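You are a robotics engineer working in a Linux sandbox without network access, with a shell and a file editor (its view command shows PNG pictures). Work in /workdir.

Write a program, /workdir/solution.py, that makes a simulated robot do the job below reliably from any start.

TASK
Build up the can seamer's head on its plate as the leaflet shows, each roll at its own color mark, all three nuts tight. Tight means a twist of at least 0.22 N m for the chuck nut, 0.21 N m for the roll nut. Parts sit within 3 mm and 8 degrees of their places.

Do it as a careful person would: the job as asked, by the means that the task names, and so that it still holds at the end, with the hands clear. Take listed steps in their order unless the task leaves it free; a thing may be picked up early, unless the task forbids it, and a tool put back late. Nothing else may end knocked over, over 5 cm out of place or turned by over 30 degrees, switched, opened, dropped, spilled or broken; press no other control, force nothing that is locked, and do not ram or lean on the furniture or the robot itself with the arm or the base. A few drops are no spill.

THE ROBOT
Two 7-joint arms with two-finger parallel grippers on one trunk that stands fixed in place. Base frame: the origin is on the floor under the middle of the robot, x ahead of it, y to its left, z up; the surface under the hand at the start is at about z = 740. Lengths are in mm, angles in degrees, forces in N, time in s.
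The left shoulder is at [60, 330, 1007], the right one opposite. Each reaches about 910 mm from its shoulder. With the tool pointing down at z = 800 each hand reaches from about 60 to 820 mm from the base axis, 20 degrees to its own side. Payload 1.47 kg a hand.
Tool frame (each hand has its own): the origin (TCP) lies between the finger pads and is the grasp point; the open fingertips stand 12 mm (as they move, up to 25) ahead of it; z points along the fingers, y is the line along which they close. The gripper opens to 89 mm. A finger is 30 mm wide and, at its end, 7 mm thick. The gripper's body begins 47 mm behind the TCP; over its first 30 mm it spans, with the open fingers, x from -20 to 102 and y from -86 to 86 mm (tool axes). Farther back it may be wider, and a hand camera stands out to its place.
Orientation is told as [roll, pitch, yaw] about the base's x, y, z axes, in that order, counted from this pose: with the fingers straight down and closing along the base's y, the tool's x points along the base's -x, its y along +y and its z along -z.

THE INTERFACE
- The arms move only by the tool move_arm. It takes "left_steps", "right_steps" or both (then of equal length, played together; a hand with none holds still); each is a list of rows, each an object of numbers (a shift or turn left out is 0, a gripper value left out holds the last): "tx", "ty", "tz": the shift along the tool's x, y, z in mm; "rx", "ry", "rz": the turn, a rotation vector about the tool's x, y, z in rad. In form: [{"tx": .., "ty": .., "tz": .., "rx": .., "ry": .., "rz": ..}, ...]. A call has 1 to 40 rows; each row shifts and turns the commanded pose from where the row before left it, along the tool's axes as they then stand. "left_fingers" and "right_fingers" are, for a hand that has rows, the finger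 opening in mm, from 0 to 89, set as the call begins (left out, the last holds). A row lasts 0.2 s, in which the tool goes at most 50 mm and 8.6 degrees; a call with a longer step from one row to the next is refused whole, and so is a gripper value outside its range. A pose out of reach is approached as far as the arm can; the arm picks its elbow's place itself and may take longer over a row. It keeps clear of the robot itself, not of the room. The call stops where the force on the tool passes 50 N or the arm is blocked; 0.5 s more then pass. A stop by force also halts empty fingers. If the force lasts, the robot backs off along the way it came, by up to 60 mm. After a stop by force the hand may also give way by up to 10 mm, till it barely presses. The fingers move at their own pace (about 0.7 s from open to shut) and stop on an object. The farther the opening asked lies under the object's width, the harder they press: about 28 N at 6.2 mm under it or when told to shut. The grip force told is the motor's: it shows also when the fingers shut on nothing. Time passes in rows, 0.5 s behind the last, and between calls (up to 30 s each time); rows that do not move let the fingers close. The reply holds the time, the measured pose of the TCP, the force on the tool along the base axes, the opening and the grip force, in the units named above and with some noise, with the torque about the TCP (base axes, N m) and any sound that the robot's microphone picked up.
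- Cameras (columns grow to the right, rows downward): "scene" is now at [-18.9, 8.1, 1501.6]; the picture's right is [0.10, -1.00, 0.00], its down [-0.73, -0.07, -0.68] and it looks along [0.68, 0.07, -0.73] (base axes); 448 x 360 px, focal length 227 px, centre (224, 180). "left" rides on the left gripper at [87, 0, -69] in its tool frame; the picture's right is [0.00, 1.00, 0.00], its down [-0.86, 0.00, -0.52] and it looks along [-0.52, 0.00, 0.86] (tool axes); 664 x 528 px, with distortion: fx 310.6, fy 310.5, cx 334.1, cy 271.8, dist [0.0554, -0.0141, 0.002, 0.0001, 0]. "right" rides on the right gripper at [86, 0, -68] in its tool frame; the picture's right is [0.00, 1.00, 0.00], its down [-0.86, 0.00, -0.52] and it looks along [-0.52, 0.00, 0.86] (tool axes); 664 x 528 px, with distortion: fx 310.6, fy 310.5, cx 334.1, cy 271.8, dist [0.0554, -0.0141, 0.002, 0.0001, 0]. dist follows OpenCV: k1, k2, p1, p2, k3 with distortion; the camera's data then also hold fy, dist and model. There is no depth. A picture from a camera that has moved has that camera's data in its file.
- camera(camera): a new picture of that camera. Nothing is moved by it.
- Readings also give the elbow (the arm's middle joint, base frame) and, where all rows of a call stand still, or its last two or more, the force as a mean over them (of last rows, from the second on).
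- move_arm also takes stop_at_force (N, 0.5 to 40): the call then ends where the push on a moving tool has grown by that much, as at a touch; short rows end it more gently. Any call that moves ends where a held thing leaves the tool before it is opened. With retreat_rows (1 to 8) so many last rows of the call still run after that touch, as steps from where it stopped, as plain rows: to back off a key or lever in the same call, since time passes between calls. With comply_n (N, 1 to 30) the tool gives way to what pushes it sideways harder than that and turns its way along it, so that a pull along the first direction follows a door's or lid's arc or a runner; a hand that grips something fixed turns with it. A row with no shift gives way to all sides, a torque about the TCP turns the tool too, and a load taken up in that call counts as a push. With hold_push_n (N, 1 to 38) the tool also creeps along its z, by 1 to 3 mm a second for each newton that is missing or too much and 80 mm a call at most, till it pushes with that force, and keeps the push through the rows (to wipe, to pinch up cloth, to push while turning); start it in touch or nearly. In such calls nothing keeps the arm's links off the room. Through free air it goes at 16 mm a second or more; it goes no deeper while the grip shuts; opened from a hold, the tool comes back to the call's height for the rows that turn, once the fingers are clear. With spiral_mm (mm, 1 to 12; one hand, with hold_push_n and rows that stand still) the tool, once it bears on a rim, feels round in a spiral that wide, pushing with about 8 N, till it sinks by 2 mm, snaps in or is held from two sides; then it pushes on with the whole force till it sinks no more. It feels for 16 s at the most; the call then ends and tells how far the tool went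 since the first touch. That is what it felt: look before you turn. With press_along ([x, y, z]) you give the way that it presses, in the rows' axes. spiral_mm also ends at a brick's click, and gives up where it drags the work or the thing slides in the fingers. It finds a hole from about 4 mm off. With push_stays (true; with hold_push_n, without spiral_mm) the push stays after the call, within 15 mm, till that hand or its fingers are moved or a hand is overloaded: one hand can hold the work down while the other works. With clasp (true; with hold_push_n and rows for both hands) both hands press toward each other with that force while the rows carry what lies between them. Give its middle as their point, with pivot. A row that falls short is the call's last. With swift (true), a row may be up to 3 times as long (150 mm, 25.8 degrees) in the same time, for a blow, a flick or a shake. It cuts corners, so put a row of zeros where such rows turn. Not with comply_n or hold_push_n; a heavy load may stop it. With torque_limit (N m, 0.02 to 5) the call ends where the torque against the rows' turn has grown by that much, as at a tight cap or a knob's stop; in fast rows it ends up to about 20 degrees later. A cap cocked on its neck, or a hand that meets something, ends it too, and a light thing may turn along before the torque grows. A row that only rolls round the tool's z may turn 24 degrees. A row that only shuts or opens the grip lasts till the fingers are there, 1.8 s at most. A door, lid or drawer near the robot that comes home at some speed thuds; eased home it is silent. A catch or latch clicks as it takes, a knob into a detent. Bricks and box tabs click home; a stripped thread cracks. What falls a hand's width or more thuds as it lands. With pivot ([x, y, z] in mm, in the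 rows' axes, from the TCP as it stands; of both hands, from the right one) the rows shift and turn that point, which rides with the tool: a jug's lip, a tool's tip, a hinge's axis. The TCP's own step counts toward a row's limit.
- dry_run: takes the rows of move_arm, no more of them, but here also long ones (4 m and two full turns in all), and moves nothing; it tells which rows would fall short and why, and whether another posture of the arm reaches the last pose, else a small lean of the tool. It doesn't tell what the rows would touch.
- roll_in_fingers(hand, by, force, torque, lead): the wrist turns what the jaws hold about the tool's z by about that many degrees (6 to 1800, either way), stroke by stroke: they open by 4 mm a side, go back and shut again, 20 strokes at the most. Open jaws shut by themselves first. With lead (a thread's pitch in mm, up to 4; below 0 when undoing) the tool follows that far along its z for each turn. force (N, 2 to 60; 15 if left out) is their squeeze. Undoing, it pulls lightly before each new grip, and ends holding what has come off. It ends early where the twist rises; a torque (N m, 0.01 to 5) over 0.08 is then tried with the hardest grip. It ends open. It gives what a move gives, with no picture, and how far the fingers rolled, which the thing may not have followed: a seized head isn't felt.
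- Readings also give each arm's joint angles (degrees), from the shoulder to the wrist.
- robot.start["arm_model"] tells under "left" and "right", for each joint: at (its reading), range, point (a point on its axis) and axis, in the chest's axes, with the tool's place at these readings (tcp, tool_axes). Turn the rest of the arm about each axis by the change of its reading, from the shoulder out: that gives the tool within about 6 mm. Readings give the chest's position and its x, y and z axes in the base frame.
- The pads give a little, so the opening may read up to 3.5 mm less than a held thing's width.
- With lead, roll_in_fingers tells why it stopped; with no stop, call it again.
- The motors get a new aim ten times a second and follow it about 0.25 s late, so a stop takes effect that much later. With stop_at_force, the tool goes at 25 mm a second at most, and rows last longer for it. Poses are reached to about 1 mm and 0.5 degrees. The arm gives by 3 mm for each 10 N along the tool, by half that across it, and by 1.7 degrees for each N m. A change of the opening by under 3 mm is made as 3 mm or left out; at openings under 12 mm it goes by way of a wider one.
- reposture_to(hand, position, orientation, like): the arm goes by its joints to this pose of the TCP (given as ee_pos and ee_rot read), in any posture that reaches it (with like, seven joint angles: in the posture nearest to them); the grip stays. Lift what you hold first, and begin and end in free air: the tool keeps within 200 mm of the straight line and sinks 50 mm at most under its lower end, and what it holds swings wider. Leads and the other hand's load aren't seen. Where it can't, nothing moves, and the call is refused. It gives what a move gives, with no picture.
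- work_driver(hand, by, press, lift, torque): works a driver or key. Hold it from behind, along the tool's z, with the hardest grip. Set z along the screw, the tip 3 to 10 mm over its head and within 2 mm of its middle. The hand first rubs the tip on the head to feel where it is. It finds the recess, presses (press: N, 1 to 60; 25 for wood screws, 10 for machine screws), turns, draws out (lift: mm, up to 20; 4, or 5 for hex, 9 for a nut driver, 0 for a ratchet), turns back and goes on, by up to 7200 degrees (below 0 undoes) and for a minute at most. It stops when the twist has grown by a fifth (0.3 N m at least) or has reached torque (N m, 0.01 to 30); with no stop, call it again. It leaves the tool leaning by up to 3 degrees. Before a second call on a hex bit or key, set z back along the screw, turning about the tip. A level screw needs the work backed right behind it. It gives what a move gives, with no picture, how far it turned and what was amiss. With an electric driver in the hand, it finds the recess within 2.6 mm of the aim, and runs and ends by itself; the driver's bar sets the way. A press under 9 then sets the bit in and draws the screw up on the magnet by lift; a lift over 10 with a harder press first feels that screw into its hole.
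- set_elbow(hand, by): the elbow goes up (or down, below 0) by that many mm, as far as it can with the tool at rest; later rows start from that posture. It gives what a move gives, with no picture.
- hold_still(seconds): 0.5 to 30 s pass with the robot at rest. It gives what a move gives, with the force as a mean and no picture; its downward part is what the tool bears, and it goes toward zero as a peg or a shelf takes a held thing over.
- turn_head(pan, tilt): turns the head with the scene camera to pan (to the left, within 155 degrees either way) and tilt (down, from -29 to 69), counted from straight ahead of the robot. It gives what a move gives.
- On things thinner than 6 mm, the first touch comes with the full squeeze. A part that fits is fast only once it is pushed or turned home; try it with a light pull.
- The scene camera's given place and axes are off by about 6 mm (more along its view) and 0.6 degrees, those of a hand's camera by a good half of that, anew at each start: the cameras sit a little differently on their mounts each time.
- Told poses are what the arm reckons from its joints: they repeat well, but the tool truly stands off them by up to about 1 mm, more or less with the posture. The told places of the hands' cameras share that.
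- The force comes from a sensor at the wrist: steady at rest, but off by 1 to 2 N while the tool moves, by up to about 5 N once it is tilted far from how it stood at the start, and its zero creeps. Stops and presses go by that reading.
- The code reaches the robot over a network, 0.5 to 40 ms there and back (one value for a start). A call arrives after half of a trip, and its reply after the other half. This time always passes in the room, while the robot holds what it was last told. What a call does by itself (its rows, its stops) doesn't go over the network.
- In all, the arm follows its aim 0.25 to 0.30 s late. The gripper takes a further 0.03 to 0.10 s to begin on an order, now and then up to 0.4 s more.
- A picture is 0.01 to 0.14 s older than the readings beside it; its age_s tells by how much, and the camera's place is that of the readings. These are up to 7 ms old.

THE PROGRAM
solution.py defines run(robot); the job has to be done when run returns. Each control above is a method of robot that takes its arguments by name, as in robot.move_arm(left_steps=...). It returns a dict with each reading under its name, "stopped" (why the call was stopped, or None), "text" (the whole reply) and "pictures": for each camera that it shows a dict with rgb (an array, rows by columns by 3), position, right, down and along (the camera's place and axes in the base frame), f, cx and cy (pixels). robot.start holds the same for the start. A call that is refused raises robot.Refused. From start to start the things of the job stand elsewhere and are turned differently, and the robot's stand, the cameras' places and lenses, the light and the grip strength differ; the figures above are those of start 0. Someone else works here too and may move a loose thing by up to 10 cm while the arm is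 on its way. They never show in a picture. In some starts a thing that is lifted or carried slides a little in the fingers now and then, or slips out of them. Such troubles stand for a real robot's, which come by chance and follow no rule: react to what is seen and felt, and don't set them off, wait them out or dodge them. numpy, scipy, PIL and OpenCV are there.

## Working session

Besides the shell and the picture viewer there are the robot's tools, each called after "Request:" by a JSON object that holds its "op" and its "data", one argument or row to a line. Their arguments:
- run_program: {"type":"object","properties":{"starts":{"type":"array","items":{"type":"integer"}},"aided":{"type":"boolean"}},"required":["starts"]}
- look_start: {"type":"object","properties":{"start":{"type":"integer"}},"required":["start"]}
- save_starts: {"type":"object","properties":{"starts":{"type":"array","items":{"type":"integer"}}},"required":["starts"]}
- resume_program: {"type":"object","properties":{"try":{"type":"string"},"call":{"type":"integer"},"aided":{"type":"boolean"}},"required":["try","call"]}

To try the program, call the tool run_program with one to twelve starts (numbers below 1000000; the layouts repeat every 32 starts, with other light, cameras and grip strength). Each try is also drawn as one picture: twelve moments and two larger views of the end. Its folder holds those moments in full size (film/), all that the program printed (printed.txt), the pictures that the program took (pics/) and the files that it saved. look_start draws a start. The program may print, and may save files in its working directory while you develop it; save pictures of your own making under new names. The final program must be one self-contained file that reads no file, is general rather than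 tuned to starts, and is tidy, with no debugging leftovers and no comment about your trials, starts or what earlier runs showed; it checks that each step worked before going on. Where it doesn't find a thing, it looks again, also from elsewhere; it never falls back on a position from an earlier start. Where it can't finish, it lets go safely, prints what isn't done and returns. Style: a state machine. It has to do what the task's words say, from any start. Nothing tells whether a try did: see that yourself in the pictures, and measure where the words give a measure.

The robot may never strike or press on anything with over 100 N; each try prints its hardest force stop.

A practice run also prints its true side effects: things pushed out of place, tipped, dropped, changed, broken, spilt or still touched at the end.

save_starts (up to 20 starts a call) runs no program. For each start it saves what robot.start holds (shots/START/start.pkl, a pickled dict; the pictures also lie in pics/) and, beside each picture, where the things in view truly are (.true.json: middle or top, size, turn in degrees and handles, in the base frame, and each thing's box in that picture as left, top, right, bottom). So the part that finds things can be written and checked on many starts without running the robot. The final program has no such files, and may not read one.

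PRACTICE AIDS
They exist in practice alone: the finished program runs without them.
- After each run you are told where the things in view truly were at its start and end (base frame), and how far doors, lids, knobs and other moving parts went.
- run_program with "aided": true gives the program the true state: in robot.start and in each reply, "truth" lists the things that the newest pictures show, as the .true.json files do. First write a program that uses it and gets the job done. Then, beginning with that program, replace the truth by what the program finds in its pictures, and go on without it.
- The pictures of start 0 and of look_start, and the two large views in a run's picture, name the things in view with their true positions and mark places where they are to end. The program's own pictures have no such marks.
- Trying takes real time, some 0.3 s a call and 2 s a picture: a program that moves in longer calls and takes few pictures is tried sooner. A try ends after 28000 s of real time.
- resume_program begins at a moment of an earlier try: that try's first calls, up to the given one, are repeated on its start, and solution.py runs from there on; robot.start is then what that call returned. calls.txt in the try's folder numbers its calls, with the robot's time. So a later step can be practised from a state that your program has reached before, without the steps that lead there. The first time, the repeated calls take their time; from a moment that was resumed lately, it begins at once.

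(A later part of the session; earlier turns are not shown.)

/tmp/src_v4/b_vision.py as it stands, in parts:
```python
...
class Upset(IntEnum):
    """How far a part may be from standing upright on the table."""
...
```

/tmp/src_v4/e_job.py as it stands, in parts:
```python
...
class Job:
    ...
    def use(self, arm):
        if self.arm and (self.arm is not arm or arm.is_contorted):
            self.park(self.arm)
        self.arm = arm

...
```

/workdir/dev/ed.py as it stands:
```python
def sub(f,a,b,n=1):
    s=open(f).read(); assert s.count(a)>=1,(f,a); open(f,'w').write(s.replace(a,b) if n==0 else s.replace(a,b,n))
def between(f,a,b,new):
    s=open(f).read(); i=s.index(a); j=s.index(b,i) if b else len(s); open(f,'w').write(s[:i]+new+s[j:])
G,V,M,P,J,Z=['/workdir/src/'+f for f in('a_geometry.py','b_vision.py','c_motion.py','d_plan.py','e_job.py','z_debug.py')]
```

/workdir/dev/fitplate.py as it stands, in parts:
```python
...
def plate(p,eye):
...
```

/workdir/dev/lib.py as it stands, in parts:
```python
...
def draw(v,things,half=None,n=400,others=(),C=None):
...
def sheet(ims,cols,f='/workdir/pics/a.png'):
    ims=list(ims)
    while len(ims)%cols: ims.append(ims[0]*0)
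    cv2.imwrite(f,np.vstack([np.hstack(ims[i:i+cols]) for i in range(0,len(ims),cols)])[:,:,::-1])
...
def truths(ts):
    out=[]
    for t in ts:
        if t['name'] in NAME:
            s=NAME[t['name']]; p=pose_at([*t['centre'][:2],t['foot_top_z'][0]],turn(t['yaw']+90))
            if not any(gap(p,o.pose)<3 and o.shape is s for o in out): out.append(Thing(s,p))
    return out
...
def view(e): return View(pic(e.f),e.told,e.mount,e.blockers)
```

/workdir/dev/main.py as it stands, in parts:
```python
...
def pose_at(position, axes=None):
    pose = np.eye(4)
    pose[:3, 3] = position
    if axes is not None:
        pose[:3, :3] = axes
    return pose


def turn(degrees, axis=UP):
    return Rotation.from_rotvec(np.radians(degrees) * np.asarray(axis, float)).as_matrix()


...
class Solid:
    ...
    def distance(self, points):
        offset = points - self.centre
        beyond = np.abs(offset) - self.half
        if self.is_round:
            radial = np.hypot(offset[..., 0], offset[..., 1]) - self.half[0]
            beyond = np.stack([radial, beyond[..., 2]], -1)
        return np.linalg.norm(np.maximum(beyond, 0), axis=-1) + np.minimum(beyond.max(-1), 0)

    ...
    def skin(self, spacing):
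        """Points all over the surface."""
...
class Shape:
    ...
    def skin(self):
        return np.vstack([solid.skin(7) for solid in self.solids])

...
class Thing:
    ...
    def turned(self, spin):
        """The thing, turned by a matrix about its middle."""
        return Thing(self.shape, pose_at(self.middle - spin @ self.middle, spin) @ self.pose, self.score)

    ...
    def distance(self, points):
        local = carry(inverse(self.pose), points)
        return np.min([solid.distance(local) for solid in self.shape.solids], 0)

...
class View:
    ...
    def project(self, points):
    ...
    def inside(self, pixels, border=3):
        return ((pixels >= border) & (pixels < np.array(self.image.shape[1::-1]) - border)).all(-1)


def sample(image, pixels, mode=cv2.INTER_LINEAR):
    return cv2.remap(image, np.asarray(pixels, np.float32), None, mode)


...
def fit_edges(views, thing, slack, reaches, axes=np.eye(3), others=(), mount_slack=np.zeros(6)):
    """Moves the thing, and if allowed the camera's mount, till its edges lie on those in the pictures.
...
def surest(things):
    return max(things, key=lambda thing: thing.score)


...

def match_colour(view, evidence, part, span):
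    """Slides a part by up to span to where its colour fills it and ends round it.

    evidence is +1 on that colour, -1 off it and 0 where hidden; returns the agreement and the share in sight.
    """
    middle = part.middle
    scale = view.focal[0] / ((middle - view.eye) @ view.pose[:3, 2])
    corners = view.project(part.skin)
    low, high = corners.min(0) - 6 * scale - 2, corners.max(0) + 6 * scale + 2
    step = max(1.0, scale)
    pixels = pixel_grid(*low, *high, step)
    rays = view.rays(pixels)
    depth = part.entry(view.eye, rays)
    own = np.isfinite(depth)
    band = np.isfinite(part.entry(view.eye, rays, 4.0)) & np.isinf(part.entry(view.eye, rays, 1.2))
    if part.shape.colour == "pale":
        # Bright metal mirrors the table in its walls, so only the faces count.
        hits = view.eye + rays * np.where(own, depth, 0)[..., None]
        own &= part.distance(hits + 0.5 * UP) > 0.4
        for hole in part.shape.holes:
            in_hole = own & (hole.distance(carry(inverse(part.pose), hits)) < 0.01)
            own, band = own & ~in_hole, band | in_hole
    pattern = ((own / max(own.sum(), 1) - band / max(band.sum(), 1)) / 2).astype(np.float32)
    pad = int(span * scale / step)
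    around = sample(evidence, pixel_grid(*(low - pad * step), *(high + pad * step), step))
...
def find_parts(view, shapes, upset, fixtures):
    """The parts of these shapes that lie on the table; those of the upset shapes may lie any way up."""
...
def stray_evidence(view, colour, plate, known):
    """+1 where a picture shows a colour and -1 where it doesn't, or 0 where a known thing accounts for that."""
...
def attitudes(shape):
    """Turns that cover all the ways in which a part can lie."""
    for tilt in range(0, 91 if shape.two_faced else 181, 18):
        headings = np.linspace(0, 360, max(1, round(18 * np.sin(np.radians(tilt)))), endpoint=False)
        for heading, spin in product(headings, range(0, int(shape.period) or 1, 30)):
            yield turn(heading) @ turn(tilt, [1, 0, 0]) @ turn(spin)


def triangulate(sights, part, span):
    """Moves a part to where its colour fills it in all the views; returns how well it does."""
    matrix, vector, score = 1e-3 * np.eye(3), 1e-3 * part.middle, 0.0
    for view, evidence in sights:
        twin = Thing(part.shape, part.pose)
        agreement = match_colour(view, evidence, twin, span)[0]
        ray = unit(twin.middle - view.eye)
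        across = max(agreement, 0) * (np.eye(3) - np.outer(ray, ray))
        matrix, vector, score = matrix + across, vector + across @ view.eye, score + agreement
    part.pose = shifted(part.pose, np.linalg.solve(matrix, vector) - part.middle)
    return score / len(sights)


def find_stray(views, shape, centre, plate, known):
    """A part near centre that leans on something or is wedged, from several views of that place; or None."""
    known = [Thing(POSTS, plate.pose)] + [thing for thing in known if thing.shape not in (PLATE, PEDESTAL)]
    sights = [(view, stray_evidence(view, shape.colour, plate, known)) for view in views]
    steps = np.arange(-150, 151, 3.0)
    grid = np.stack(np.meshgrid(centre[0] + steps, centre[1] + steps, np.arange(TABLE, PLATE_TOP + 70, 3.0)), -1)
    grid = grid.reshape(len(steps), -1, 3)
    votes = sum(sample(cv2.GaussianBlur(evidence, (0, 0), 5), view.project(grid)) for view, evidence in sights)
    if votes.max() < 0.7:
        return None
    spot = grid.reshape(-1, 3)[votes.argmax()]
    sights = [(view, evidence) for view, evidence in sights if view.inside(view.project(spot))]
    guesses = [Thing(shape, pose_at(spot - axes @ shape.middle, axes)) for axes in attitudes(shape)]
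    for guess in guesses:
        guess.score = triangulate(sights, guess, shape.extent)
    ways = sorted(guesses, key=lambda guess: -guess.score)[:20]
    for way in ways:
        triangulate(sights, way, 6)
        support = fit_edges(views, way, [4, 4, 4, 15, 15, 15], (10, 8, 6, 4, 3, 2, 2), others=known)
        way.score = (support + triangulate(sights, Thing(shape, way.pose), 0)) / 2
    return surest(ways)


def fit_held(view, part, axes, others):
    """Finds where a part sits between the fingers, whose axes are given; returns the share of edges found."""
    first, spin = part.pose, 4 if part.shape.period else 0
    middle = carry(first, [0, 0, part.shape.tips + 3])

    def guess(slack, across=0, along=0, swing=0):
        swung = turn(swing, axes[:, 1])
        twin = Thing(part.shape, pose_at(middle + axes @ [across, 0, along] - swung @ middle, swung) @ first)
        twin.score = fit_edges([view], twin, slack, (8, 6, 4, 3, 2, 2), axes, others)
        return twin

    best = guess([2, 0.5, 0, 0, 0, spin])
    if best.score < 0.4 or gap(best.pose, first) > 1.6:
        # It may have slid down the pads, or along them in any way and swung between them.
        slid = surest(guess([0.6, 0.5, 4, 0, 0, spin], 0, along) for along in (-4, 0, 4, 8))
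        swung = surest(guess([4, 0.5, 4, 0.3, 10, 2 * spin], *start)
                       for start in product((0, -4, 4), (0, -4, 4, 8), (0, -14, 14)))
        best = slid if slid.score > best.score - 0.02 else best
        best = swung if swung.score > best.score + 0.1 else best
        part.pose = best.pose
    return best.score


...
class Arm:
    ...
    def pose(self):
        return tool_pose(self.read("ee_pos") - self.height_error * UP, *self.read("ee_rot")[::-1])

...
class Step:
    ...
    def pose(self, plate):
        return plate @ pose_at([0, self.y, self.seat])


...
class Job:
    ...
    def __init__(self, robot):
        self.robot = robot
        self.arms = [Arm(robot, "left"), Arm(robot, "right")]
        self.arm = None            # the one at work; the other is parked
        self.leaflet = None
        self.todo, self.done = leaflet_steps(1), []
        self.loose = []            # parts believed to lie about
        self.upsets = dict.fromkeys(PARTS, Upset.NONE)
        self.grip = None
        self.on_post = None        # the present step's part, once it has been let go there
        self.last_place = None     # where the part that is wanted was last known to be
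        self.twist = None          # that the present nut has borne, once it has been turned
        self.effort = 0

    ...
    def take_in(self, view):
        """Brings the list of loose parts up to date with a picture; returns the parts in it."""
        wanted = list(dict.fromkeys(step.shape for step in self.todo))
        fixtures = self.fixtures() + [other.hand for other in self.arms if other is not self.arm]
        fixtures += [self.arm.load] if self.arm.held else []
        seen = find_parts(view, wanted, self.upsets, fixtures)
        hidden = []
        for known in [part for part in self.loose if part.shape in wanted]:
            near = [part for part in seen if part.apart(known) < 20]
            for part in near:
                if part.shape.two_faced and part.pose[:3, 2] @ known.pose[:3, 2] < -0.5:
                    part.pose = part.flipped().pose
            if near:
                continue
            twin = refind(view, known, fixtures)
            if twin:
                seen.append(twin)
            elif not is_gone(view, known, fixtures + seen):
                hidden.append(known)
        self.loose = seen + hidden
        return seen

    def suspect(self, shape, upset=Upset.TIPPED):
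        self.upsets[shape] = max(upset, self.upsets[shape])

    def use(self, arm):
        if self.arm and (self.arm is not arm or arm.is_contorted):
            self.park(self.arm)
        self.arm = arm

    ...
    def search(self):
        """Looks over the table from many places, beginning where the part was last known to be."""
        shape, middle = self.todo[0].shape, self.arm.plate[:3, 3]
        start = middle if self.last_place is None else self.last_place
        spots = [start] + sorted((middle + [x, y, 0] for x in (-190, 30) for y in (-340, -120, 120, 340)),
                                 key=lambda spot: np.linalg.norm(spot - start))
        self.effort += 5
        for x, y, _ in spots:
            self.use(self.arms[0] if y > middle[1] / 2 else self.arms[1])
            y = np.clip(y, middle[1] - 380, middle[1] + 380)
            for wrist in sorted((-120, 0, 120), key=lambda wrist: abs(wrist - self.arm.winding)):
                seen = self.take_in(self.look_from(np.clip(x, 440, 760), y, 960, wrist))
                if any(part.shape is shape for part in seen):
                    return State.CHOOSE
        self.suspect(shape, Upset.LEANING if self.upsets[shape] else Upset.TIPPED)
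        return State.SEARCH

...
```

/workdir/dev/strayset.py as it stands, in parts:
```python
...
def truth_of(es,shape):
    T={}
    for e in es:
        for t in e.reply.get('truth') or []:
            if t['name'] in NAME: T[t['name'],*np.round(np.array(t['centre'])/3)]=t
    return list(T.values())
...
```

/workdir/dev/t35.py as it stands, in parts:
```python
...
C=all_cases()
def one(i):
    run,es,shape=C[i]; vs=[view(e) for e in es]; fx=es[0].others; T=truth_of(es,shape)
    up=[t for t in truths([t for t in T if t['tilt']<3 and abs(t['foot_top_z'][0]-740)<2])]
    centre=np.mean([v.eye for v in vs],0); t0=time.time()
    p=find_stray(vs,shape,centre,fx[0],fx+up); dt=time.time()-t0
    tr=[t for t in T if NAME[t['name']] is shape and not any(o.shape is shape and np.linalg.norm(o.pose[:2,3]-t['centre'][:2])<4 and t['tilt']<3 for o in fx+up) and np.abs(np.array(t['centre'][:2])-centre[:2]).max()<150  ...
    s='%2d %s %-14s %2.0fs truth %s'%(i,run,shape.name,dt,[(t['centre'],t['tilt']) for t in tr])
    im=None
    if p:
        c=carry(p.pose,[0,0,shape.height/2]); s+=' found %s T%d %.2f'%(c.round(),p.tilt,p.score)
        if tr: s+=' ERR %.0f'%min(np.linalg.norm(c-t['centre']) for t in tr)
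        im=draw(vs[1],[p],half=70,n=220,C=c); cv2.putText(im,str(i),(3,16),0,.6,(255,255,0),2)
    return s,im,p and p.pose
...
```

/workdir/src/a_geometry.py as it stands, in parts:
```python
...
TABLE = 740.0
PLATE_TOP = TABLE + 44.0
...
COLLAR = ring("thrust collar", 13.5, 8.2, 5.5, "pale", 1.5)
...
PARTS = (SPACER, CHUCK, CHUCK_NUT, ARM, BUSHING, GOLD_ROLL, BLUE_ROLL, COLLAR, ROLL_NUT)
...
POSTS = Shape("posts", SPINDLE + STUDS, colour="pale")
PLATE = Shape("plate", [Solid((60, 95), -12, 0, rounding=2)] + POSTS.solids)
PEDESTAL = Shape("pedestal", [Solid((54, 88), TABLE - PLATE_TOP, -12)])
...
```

View /workdir/pics/a.png

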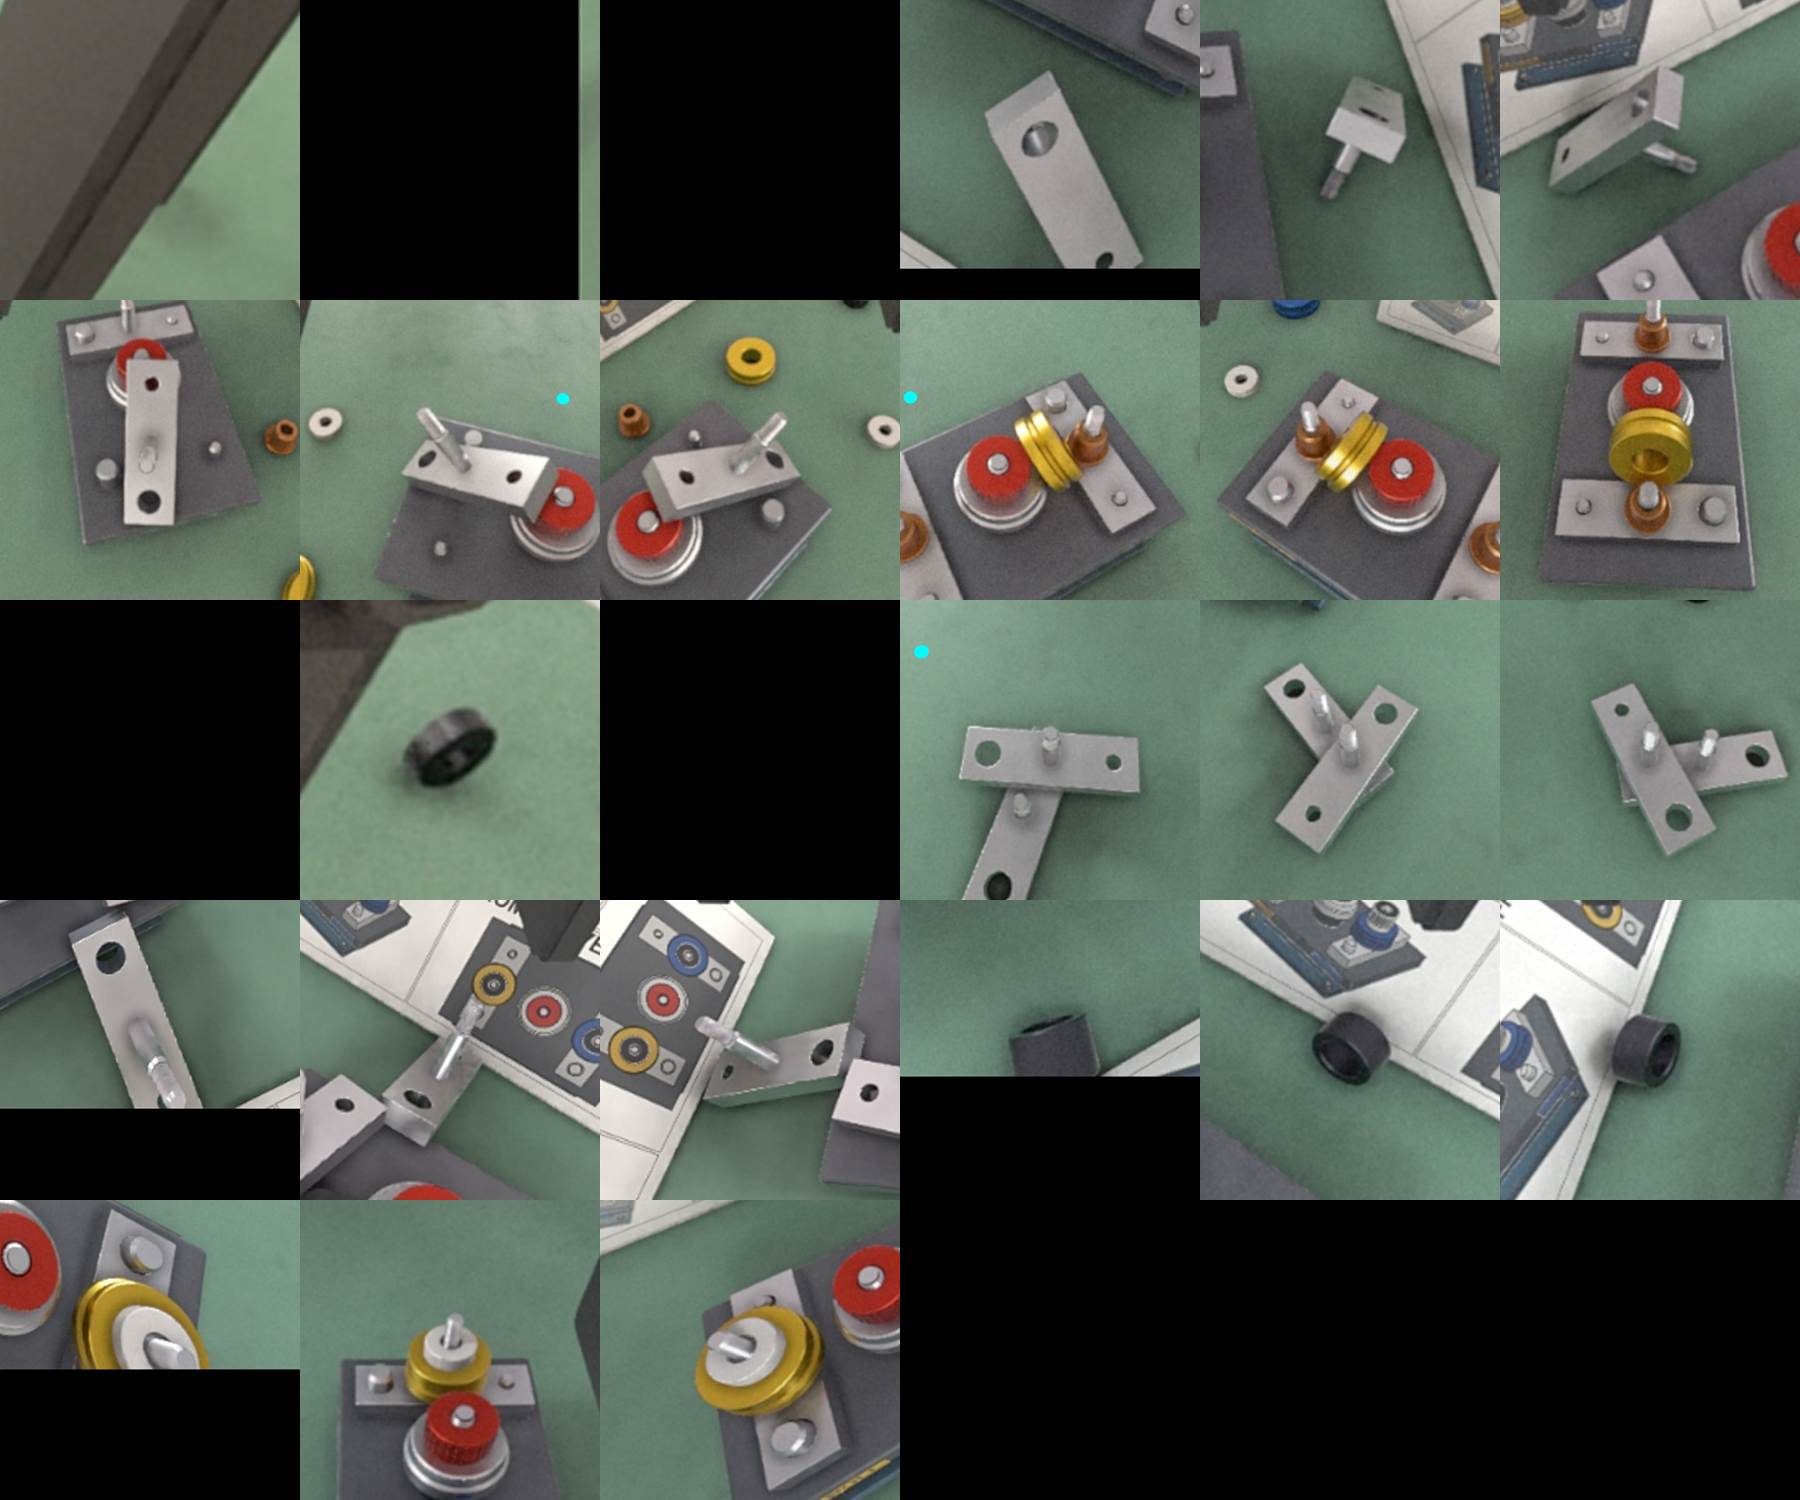

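```bash
cd /workdir/dev; cat > e1.py <<'E'
from ed import *
sub(J,'        self.upsets = dict.fromkeys(PARTS, Upset.NONE)\n','        self.upset = set()         # shapes of the parts that may have fallen over\n')
sub(J,'find_parts(view, wanted, self.upsets, fixtures)','find_parts(view, wanted, self.upset, fixtures)')
between(J,'    def suspect(','    def use(','')
sub(J,'self.suspect(shape, Upset.LEANING if self.upsets[shape] else Upset.TIPPED)','self.upset.add(shape)')
sub(J,'self.suspect(','self.upset.add(',0)
E
python e1.py; rm e1.py; time python t35.py
```

```text
 0 020_start100 chuck spacer    2s truth [] found [604. 303. 750.] T96 0.36
 1 020_start101 roll arm       31s truth [([752.0, -17.0, 764.0], 136)] found [745. -11. 775.] T120 0.43 ERR 14
 2 020_start102 roll arm       29s truth [([681.0, -155.0, 838.0], 36)] found [ 684. -149.  792.] T56 0.49 ERR 46
 3 020_start103 gold roll       3s truth [([640.0, 42.0, 821.0], 67)] found [640.  41. 822.] T68 0.53 ERR 1
 4 020_start104 roll nut        2s truth [] found [644.   4. 750.] T73 0.39
 5 020_start105 roll arm       30s truth [([499.0, 289.0, 784.0], 0)] found [503. 323. 718.] T125 0.54 ERR 74
 6 020_start109 roll arm       30s truth [([647.0, 77.0, 830.0], 12), ([748.0, 44.0, 791.0], 30)] found [657.  84. 805.] T55 0.46 ERR 28
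 7 020_start110 chuck spacer    0s truth []
 8 020_start99 chuck spacer    2s truth [([789.0, 39.0, 758.0], 90)] found [790.  40. 758.] T90 0.60 ERR 1
 9 020_start99 thrust collar   0s truth []
10 018_start64 roll arm        0s truth []
11 018_start64 bushing         0s truth []
12 018_start64 gold roll       2s truth [([632.0, 89.0, 792.0], 180)] found [631.  90. 793.] T5 0.74 ERR 2
13 018_start66 seaming chuck   5s truth [([594.0, 78.0, 792.0], 0)] found [568.  92. 776.] T123 0.46 ERR 33
14 018_start66 chuck nut       2s truth [([625.0, 18.0, 801.0], 90)] found [626.  17. 801.] T90 0.82 ERR 1
15 018_start66 roll arm       30s truth [] found [581. 106. 744.] T121 0.44
16 018_start66 roll arm       28s truth [([663.0, 37.0, 814.0], 0)] found [665.  63. 814.] T123 0.40 ERR 26
17 018_start66 bushing         2s truth [([618.0, 134.0, 795.0], 0)] found [618. 133. 796.] T0 0.68 ERR 2
18 018_start67 seaming chuck   0s truth []
19 018_start67 roll arm       20s truth [([643.0, 204.0, 791.0], 29)] found [635. 176. 759.] T56 0.49 ERR 43
20 018_start67 roll arm       34s truth [([700.0, -97.0, 755.0], 90)] found [632. 158. 788.] T56 0.46 ERR 266
21 018_start67 bushing         2s truth [([628.0, 121.0, 795.0], 0)] found [628. 121. 796.] T0 0.73 ERR 1
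22 018_start68 roll nut        2s truth [([585.0, 226.0, 747.0], 180)] found [587. 227. 760.] T56 0.52 ERR 13
23 018_start68 roll nut        2s truth [] found [585. 226. 749.] T6 0.61
24 018_start69 bushing         0s truth [([650.0, 47.0, 751.0], 103)]
25 018_start69 bushing         2s truth [([650.0, 47.0, 751.0], 103), ([598.0, -55.0, 795.0], 104)] found [597. -54. 795.] T103 0.67 ERR 1
26 018_start69 gold roll       2s truth [([632.0, -7.0, 818.0], 114)] found [633.  -6. 815.] T68 0.43 ERR 3
27 018_start69 blue roll       2s truth [([601.0, -58.0, 807.0], 53)] found [601. -59. 807.] T52 0.66 ERR 1
28 018_start69 thrust collar   0s truth []
29 018_start70 gold roll       0s truth []
30 018_start70 blue roll       0s truth []
31 018_start70 thrust collar   2s truth [([636.0, -65.0, 788.0], 0)] found [637. -65. 788.] T2 0.87 ERR 1
32 018_start70 thrust collar   2s truth [([638.0, -64.0, 796.0], 0), ([636.0, -65.0, 788.0], 0)] found [637. -64. 796.] T1 0.78 ERR 1
33 018_start70 roll nut        1s truth [([740.0, 0.0, 754.0], 90)] found [488.  56. 747.] T85 0.45 ERR 258
34 018_start71 roll arm        0s truth []
35 018_start71 roll arm       29s truth [([641.0, -35.0, 822.0], 9)] found [616. -38. 829.] T53 0.41 ERR 27
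36 018_start71 bushing         2s truth [([610.0, 39.0, 795.0], 104)] found [611.  39. 795.] T104 0.68 ERR 1
37 018_start71 gold roll       2s truth [([645.0, 64.0, 792.0], 0)] found [645.  64. 792.] T1 0.73 ERR 0
38 018_start73 thrust collar   0s truth []
39 018_start73 thrust collar   2s truth [] found [620. 101. 843.] T59 0.34
40 018_start73 roll nut        2s truth [] found [531.  72. 741.] T4 0.50
41 018_start73 roll nut        2s truth [] found [532.  71. 740.] T8 0.56
real	2m44.688s
user	5m5.618s
sys	0m1.240s
```

```bash
cd /workdir/dev; cat > e1.py <<'E'
from ed import *
sub(V,'def match_colour(view, evidence, part, span):','def match_colour(view, evidence, part, span, resting=True):')
sub(V,'    if part.shape.colour == "pale":\n        # Bright','    if resting and part.shape.colour == "pale":\n        # Bright')
sub(V,'agreement = match_colour(view, evidence, twin, span)[0]','agreement = match_colour(view, evidence, twin, span, resting=False)[0]')
E
python e1.py; rm e1.py; time python t35.py 1 2 5 6 13 15 16 19 20 35 31 32 39
cat > t36.py <<'E'
from t35 import *
ims=[]
for i in map(int,sys.argv[1:]):
    run,es,shape=C[i]; vs=[view(e) for e in es]; fx=es[0].others; T=truth_of(es,shape)
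    up=[t for t in truths([t for t in T if t['tilt']<3 and abs(t['foot_top_z'][0]-740)<2])]
    t=max([t for t in T if NAME[t['name']] is shape],key=lambda t:(t['tilt'],t['centre'][2]))
    known=[Thing(POSTS,fx[0].pose)]+fx[2:]+up
    for v in vs:
        ev=stray_evidence(v,shape.colour,fx[0],known); v.image=v.image*.7+np.stack([70*(ev>0),0*ev,70*(ev==0)],-1)
        ims.append(draw(v,[Thing(COLLAR,pose_at([0,0,0]))],half=85,n=220,C=np.array(t['centre'])))
sheet(ims,6,'/workdir/pics/b.png')
E
python t36.py 1 2 5 13 19 35 22 26
```

```text
 1 020_start101 roll arm       14s truth [([752.0, -17.0, 764.0], 136)] found [752. -17. 764.] T135 0.70 ERR 0
 2 020_start102 roll arm       13s truth [([681.0, -155.0, 838.0], 36)] found [ 688. -129.  801.] T143 0.64 ERR 45
 5 020_start105 roll arm       14s truth [([499.0, 289.0, 784.0], 0)] found [498. 289. 738.] T179 0.67 ERR 46
 6 020_start109 roll arm       14s truth [([647.0, 77.0, 830.0], 12), ([748.0, 44.0, 791.0], 30)] found [647.  77. 830.] T12 0.76 ERR 1
13 018_start66 seaming chuck   3s truth [([594.0, 78.0, 792.0], 0)] found [594.  78. 793.] T1 0.68 ERR 1
15 018_start66 roll arm       14s truth [] found [598.  75. 751.] T93 0.37
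16 018_start66 roll arm       14s truth [([663.0, 37.0, 814.0], 0)] found [663.  36. 769.] T179 0.74 ERR 45
19 018_start67 roll arm       10s truth [([643.0, 204.0, 791.0], 29)] found [643. 205. 792.] T28 0.71 ERR 1
20 018_start67 roll arm       14s truth [([700.0, -97.0, 755.0], 90)] found [643. 204. 791.] T28 0.70 ERR 309
35 018_start71 roll arm       13s truth [([641.0, -35.0, 822.0], 9)] found [640. -53. 785.] T136 0.56 ERR 41
31 018_start70 thrust collar   1s truth [([636.0, -65.0, 788.0], 0)] found [637. -65. 788.] T2 0.79 ERR 1
32 018_start70 thrust collar   1s truth [([638.0, -64.0, 796.0], 0), ([636.0, -65.0, 788.0], 0)] found [637. -65. 797.] T8 0.73 ERR 1
39 018_start73 thrust collar   2s truth [] found [626.  82. 837.] T73 0.31
real	1m5.352s
user	2m7.285s
sys	0m0.623s
```

View /workdir/pics/b.png

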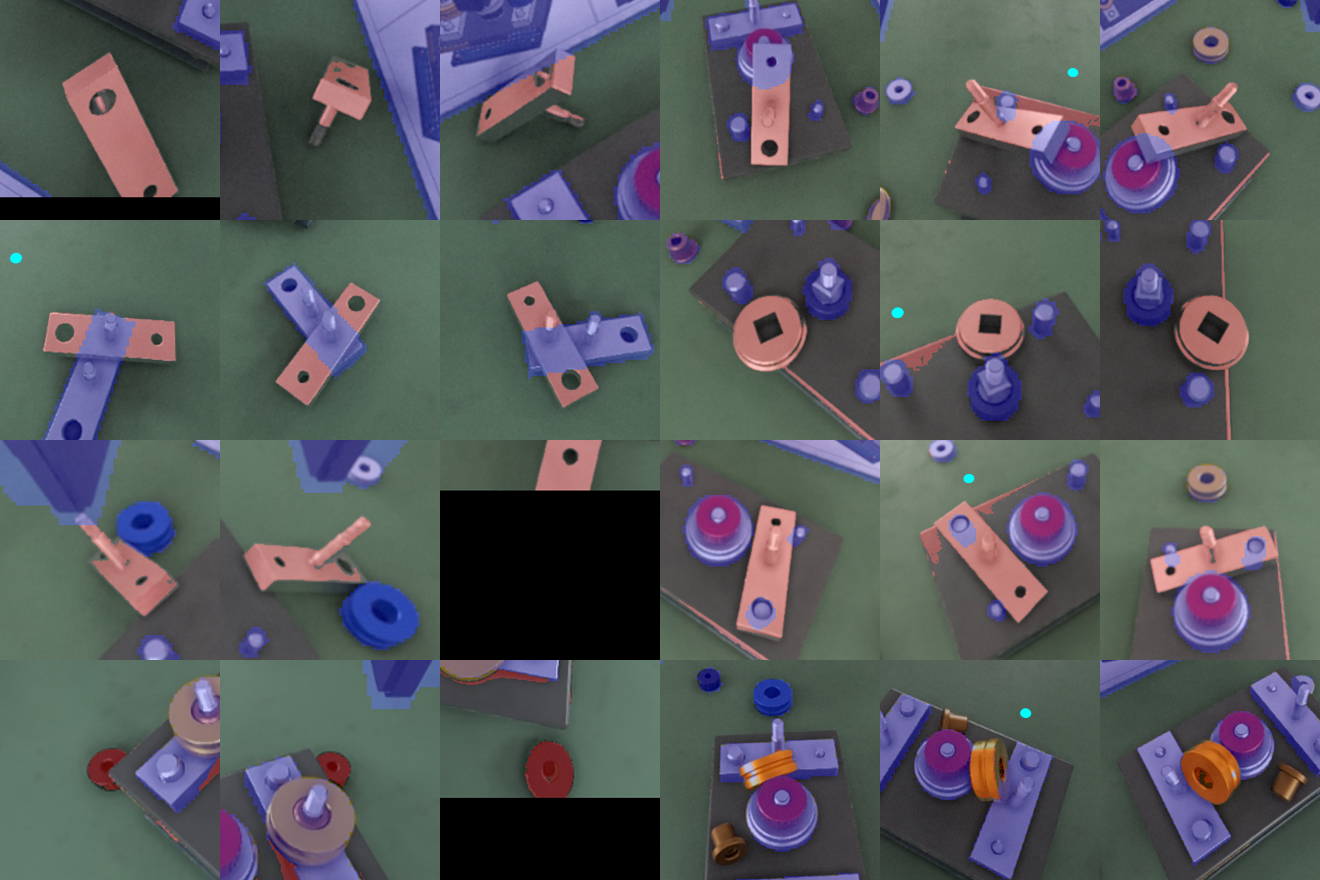

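```bash
cd /workdir/dev; cat > e1.py <<'E'
from ed import *
between(V,'''    guesses = [Thing(shape, pose_at(spot - axes''','def fit_held','''
    def possible(part, give):
        return part.skin[:, 2].min() > TABLE - give and all(thing.distance(part.skin).min() > -give for thing in known + [plate])

    def refined(part):
        support = fit_edges(views, part, [4, 4, 4, 15, 15, 15], (10, 8, 6, 4, 3, 2, 2), others=known)
        agreement = triangulate(sights, Thing(shape, part.pose), 0)
        part.score = (2 * support + agreement) / 3 if possible(part, 3) else 0.0
        part.dbg = (round(support, 2), round(agreement, 2))
        return part

    guesses = [Thing(shape, pose_at(spot - axes @ shape.middle, axes)) for axes in attitudes(shape)]
    for guess in guesses:
        guess.score = triangulate(sights, guess, shape.extent)
    ways = [refined(guess) for guess in sorted(guesses, key=lambda guess: -guess.score)[:30]]
    # The outline alone hardly tells one side from the other.
    ways += [refined(way.turned(turn(180, axis))) for way in ways[:8] + [surest(ways)] for axis in way.pose[:3, :3].T]
    return surest(ways)


''')
sub('t35.py',"s+=' found %s T%d %.2f'%(c.round(),p.tilt,p.score)","s+=' found %s T%d %.2f %s'%(c.round(),p.tilt,p.score,np.array(getattr(p,'dbg',0)))")
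E
python e1.py; rm e1.py; time python t35.py | grep found | cut -c1-175
```

```text
 0 020_start100 chuck spacer    4s truth [] found [604. 294. 759.] T62 0.00 [0.4  0.26]
 1 020_start101 roll arm       20s truth [([752.0, -17.0, 764.0], 136)] found [752. -17. 764.] T135 0.73 [0.78 0.62] ERR 0
 2 020_start102 roll arm       20s truth [([681.0, -155.0, 838.0], 36)] found [ 680. -155.  839.] T36 0.69 [0.77 0.53] ERR 1
 3 020_start103 gold roll       7s truth [([640.0, 42.0, 821.0], 67)] found [640.  41. 822.] T68 0.56 [0.6  0.47] ERR 1
 4 020_start104 roll nut        3s truth [] found [636.  -1. 754.] T37 0.50 [0.73 0.03]
 5 020_start105 roll arm       19s truth [([499.0, 289.0, 784.0], 0)] found [489. 291. 788.] T29 0.51 [0.49 0.54] ERR 11
 6 020_start109 roll arm       18s truth [([647.0, 77.0, 830.0], 12), ([748.0, 44.0, 791.0], 30)] found [647.  77. 830.] T12 0.77 [0.79 0.73] ERR 1
 8 020_start99 chuck spacer    5s truth [([789.0, 39.0, 758.0], 90)] found [790.  40. 758.] T89 0.66 [0.76 0.46] ERR 1
12 018_start64 gold roll       6s truth [([632.0, 89.0, 792.0], 180)] found [631.  90. 793.] T5 0.71 [0.65 0.84] ERR 2
13 018_start66 seaming chuck   7s truth [([594.0, 78.0, 792.0], 0)] found [594.  78. 792.] T1 0.67 [0.66 0.7 ] ERR 1
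14 018_start66 chuck nut       4s truth [([625.0, 18.0, 801.0], 90)] found [626.  17. 801.] T90 0.81 [0.77 0.88] ERR 1
15 018_start66 roll arm       18s truth [] found [597.  75. 751.] T94 0.00 [0.37 0.38]
16 018_start66 roll arm       19s truth [([663.0, 37.0, 814.0], 0)] found [663.  36. 815.] T0 0.71 [0.7  0.73] ERR 1
17 018_start66 bushing         4s truth [([618.0, 134.0, 795.0], 0)] found [618. 133. 796.] T0 0.68 [0.66 0.7 ] ERR 1
19 018_start67 roll arm       13s truth [([643.0, 204.0, 791.0], 29)] found [643. 205. 792.] T28 0.72 [0.75 0.67] ERR 1
20 018_start67 roll arm       20s truth [([700.0, -97.0, 755.0], 90)] found [643. 204. 791.] T28 0.73 [0.78 0.62] ERR 309
21 018_start67 bushing         4s truth [([628.0, 121.0, 795.0], 0)] found [628. 121. 796.] T0 0.71 [0.67 0.8 ] ERR 1
22 018_start68 roll nut        4s truth [([585.0, 226.0, 747.0], 180)] found [585. 226. 747.] T6 0.66 [0.69 0.6 ] ERR 0
23 018_start68 roll nut        4s truth [] found [585. 226. 748.] T176 0.66 [0.68 0.63]
25 018_start69 bushing         4s truth [([650.0, 47.0, 751.0], 103), ([598.0, -55.0, 795.0], 104)] found [597. -54. 795.] T102 0.65 [0.6  0.76] ERR 2
26 018_start69 gold roll       5s truth [([632.0, -7.0, 818.0], 114)] found [632.  -7. 819.] T65 0.47 [0.5  0.41] ERR 1
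27 018_start69 blue roll       5s truth [([601.0, -58.0, 807.0], 53)] found [601. -59. 807.] T127 0.65 [0.63 0.7 ] ERR 1
31 018_start70 thrust collar   4s truth [([636.0, -65.0, 788.0], 0)] found [637. -65. 788.] T178 0.81 [0.85 0.73] ERR 1
32 018_start70 thrust collar   3s truth [([638.0, -64.0, 796.0], 0), ([636.0, -65.0, 788.0], 0)] found [638. -64. 796.] T2 0.74 [0.77 0.69] ERR 1
33 018_start70 roll nut        2s truth [([740.0, 0.0, 754.0], 90)] found [495.  44. 758.] T51 0.33 [0.37 0.25] ERR 249
35 018_start71 roll arm       16s truth [([641.0, -35.0, 822.0], 9)] found [637. -23. 822.] T37 0.00 [0.4  0.65] ERR 13
36 018_start71 bushing         4s truth [([610.0, 39.0, 795.0], 104)] found [611.  39. 795.] T103 0.68 [0.65 0.73] ERR 1
37 018_start71 gold roll       5s truth [([645.0, 64.0, 792.0], 0)] found [645.  64. 792.] T1 0.71 [0.66 0.79] ERR 0
39 018_start73 thrust collar   4s truth [] found [630.  83. 862.] T60 0.43 [0.54 0.21]
40 018_start73 roll nut        3s truth [] found [520.  77. 731.] T86 0.00 [0.56 0.18]
41 018_start73 roll nut        3s truth [] found [533.  72. 759.] T88 0.33 [0.37 0.24]
real	2m12.757s
user	4m19.301s
sys	0m1.280s
```

```bash
cd /workdir/dev; cat > e1.py <<'E'
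from ed import *
between(V,'def find_stray(','def fit_held','''def likeliest_spot(sights, centre):
    """The point near centre at which the evidence of all the views meets, and the sum of it there."""
    steps = np.arange(-150, 151, 3.0)
    grid = np.stack(np.meshgrid(centre[0] + steps, centre[1] + steps, np.arange(TABLE, PLATE_TOP + 70, 3.0)), -1)
    grid = grid.reshape(len(steps), -1, 3)
    votes = sum(sample(cv2.GaussianBlur(evidence, (0, 0), 5), view.project(grid)) for view, evidence in sights)
    return grid.reshape(-1, 3)[votes.argmax()], votes.max()


def find_stray(views, shape, centre, plate, known):
    """A part near centre in any attitude and at any height, from several views of that place; or None."""
    known = [Thing(POSTS, plate.pose)] + [thing for thing in known if thing.shape not in (PLATE, PEDESTAL)]
    sights = [(view, stray_evidence(view, shape.colour, plate, known)) for view in views]
    spot, votes = likeliest_spot(sights, centre)
    if votes < 0.7:
        return None
    sights = [(view, evidence) for view, evidence in sights if view.inside(view.project(spot))]

    def is_possible(part, give):
        points = part.skin
        return min(points[:, 2].min() - TABLE, *(thing.distance(points).min() for thing in known + [plate])) > -give

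    def refined(part):
        support = fit_edges(views, part, [4, 4, 4, 15, 15, 15], (10, 8, 6, 4, 3, 2, 2), others=known)
        agreement = triangulate(sights, Thing(shape, part.pose), 0)
        part.score = support + agreement / 2 if support > 0.42 and agreement > 0.33 and is_possible(part, 3) else 0.0
        return part

    guesses = [Thing(shape, pose_at(spot - axes @ shape.middle, axes)) for axes in attitudes(shape)]
    for guess in guesses:
        guess.score = triangulate(sights, guess, shape.extent) - 0.2 * (not is_possible(guess, 6))
    ways = [refined(guess) for guess in sorted(guesses, key=lambda guess: -guess.score)[:30]]
    for way in sorted(ways, key=lambda way: -way.score)[:4]:
        ways += [refined(way.turned(turn(angle, axis))) for angle in (-30, 30, 180) for axis in way.pose[:3, :3].T]
    return surest(ways) if surest(ways).score else None


''')
E
python e1.py; rm e1.py; time python t35.py | grep -E 'found|truth \[\(' | cut -c1-175 | grep -v 'ERR [012]$'
```

```text
20 018_start67 roll arm       24s truth [([700.0, -97.0, 755.0], 90)] found [643. 204. 791.] T28 1.09 0 ERR 309
23 018_start68 roll nut        5s truth [] found [585. 226. 748.] T177 0.99 0
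24 018_start69 bushing         0s truth [([650.0, 47.0, 751.0], 103)]
33 018_start70 roll nut        4s truth [([740.0, 0.0, 754.0], 90)]
35 018_start71 roll arm       21s truth [([641.0, -35.0, 822.0], 9)]
real	2m35.884s
user	5m5.141s
sys	0m1.419s
```

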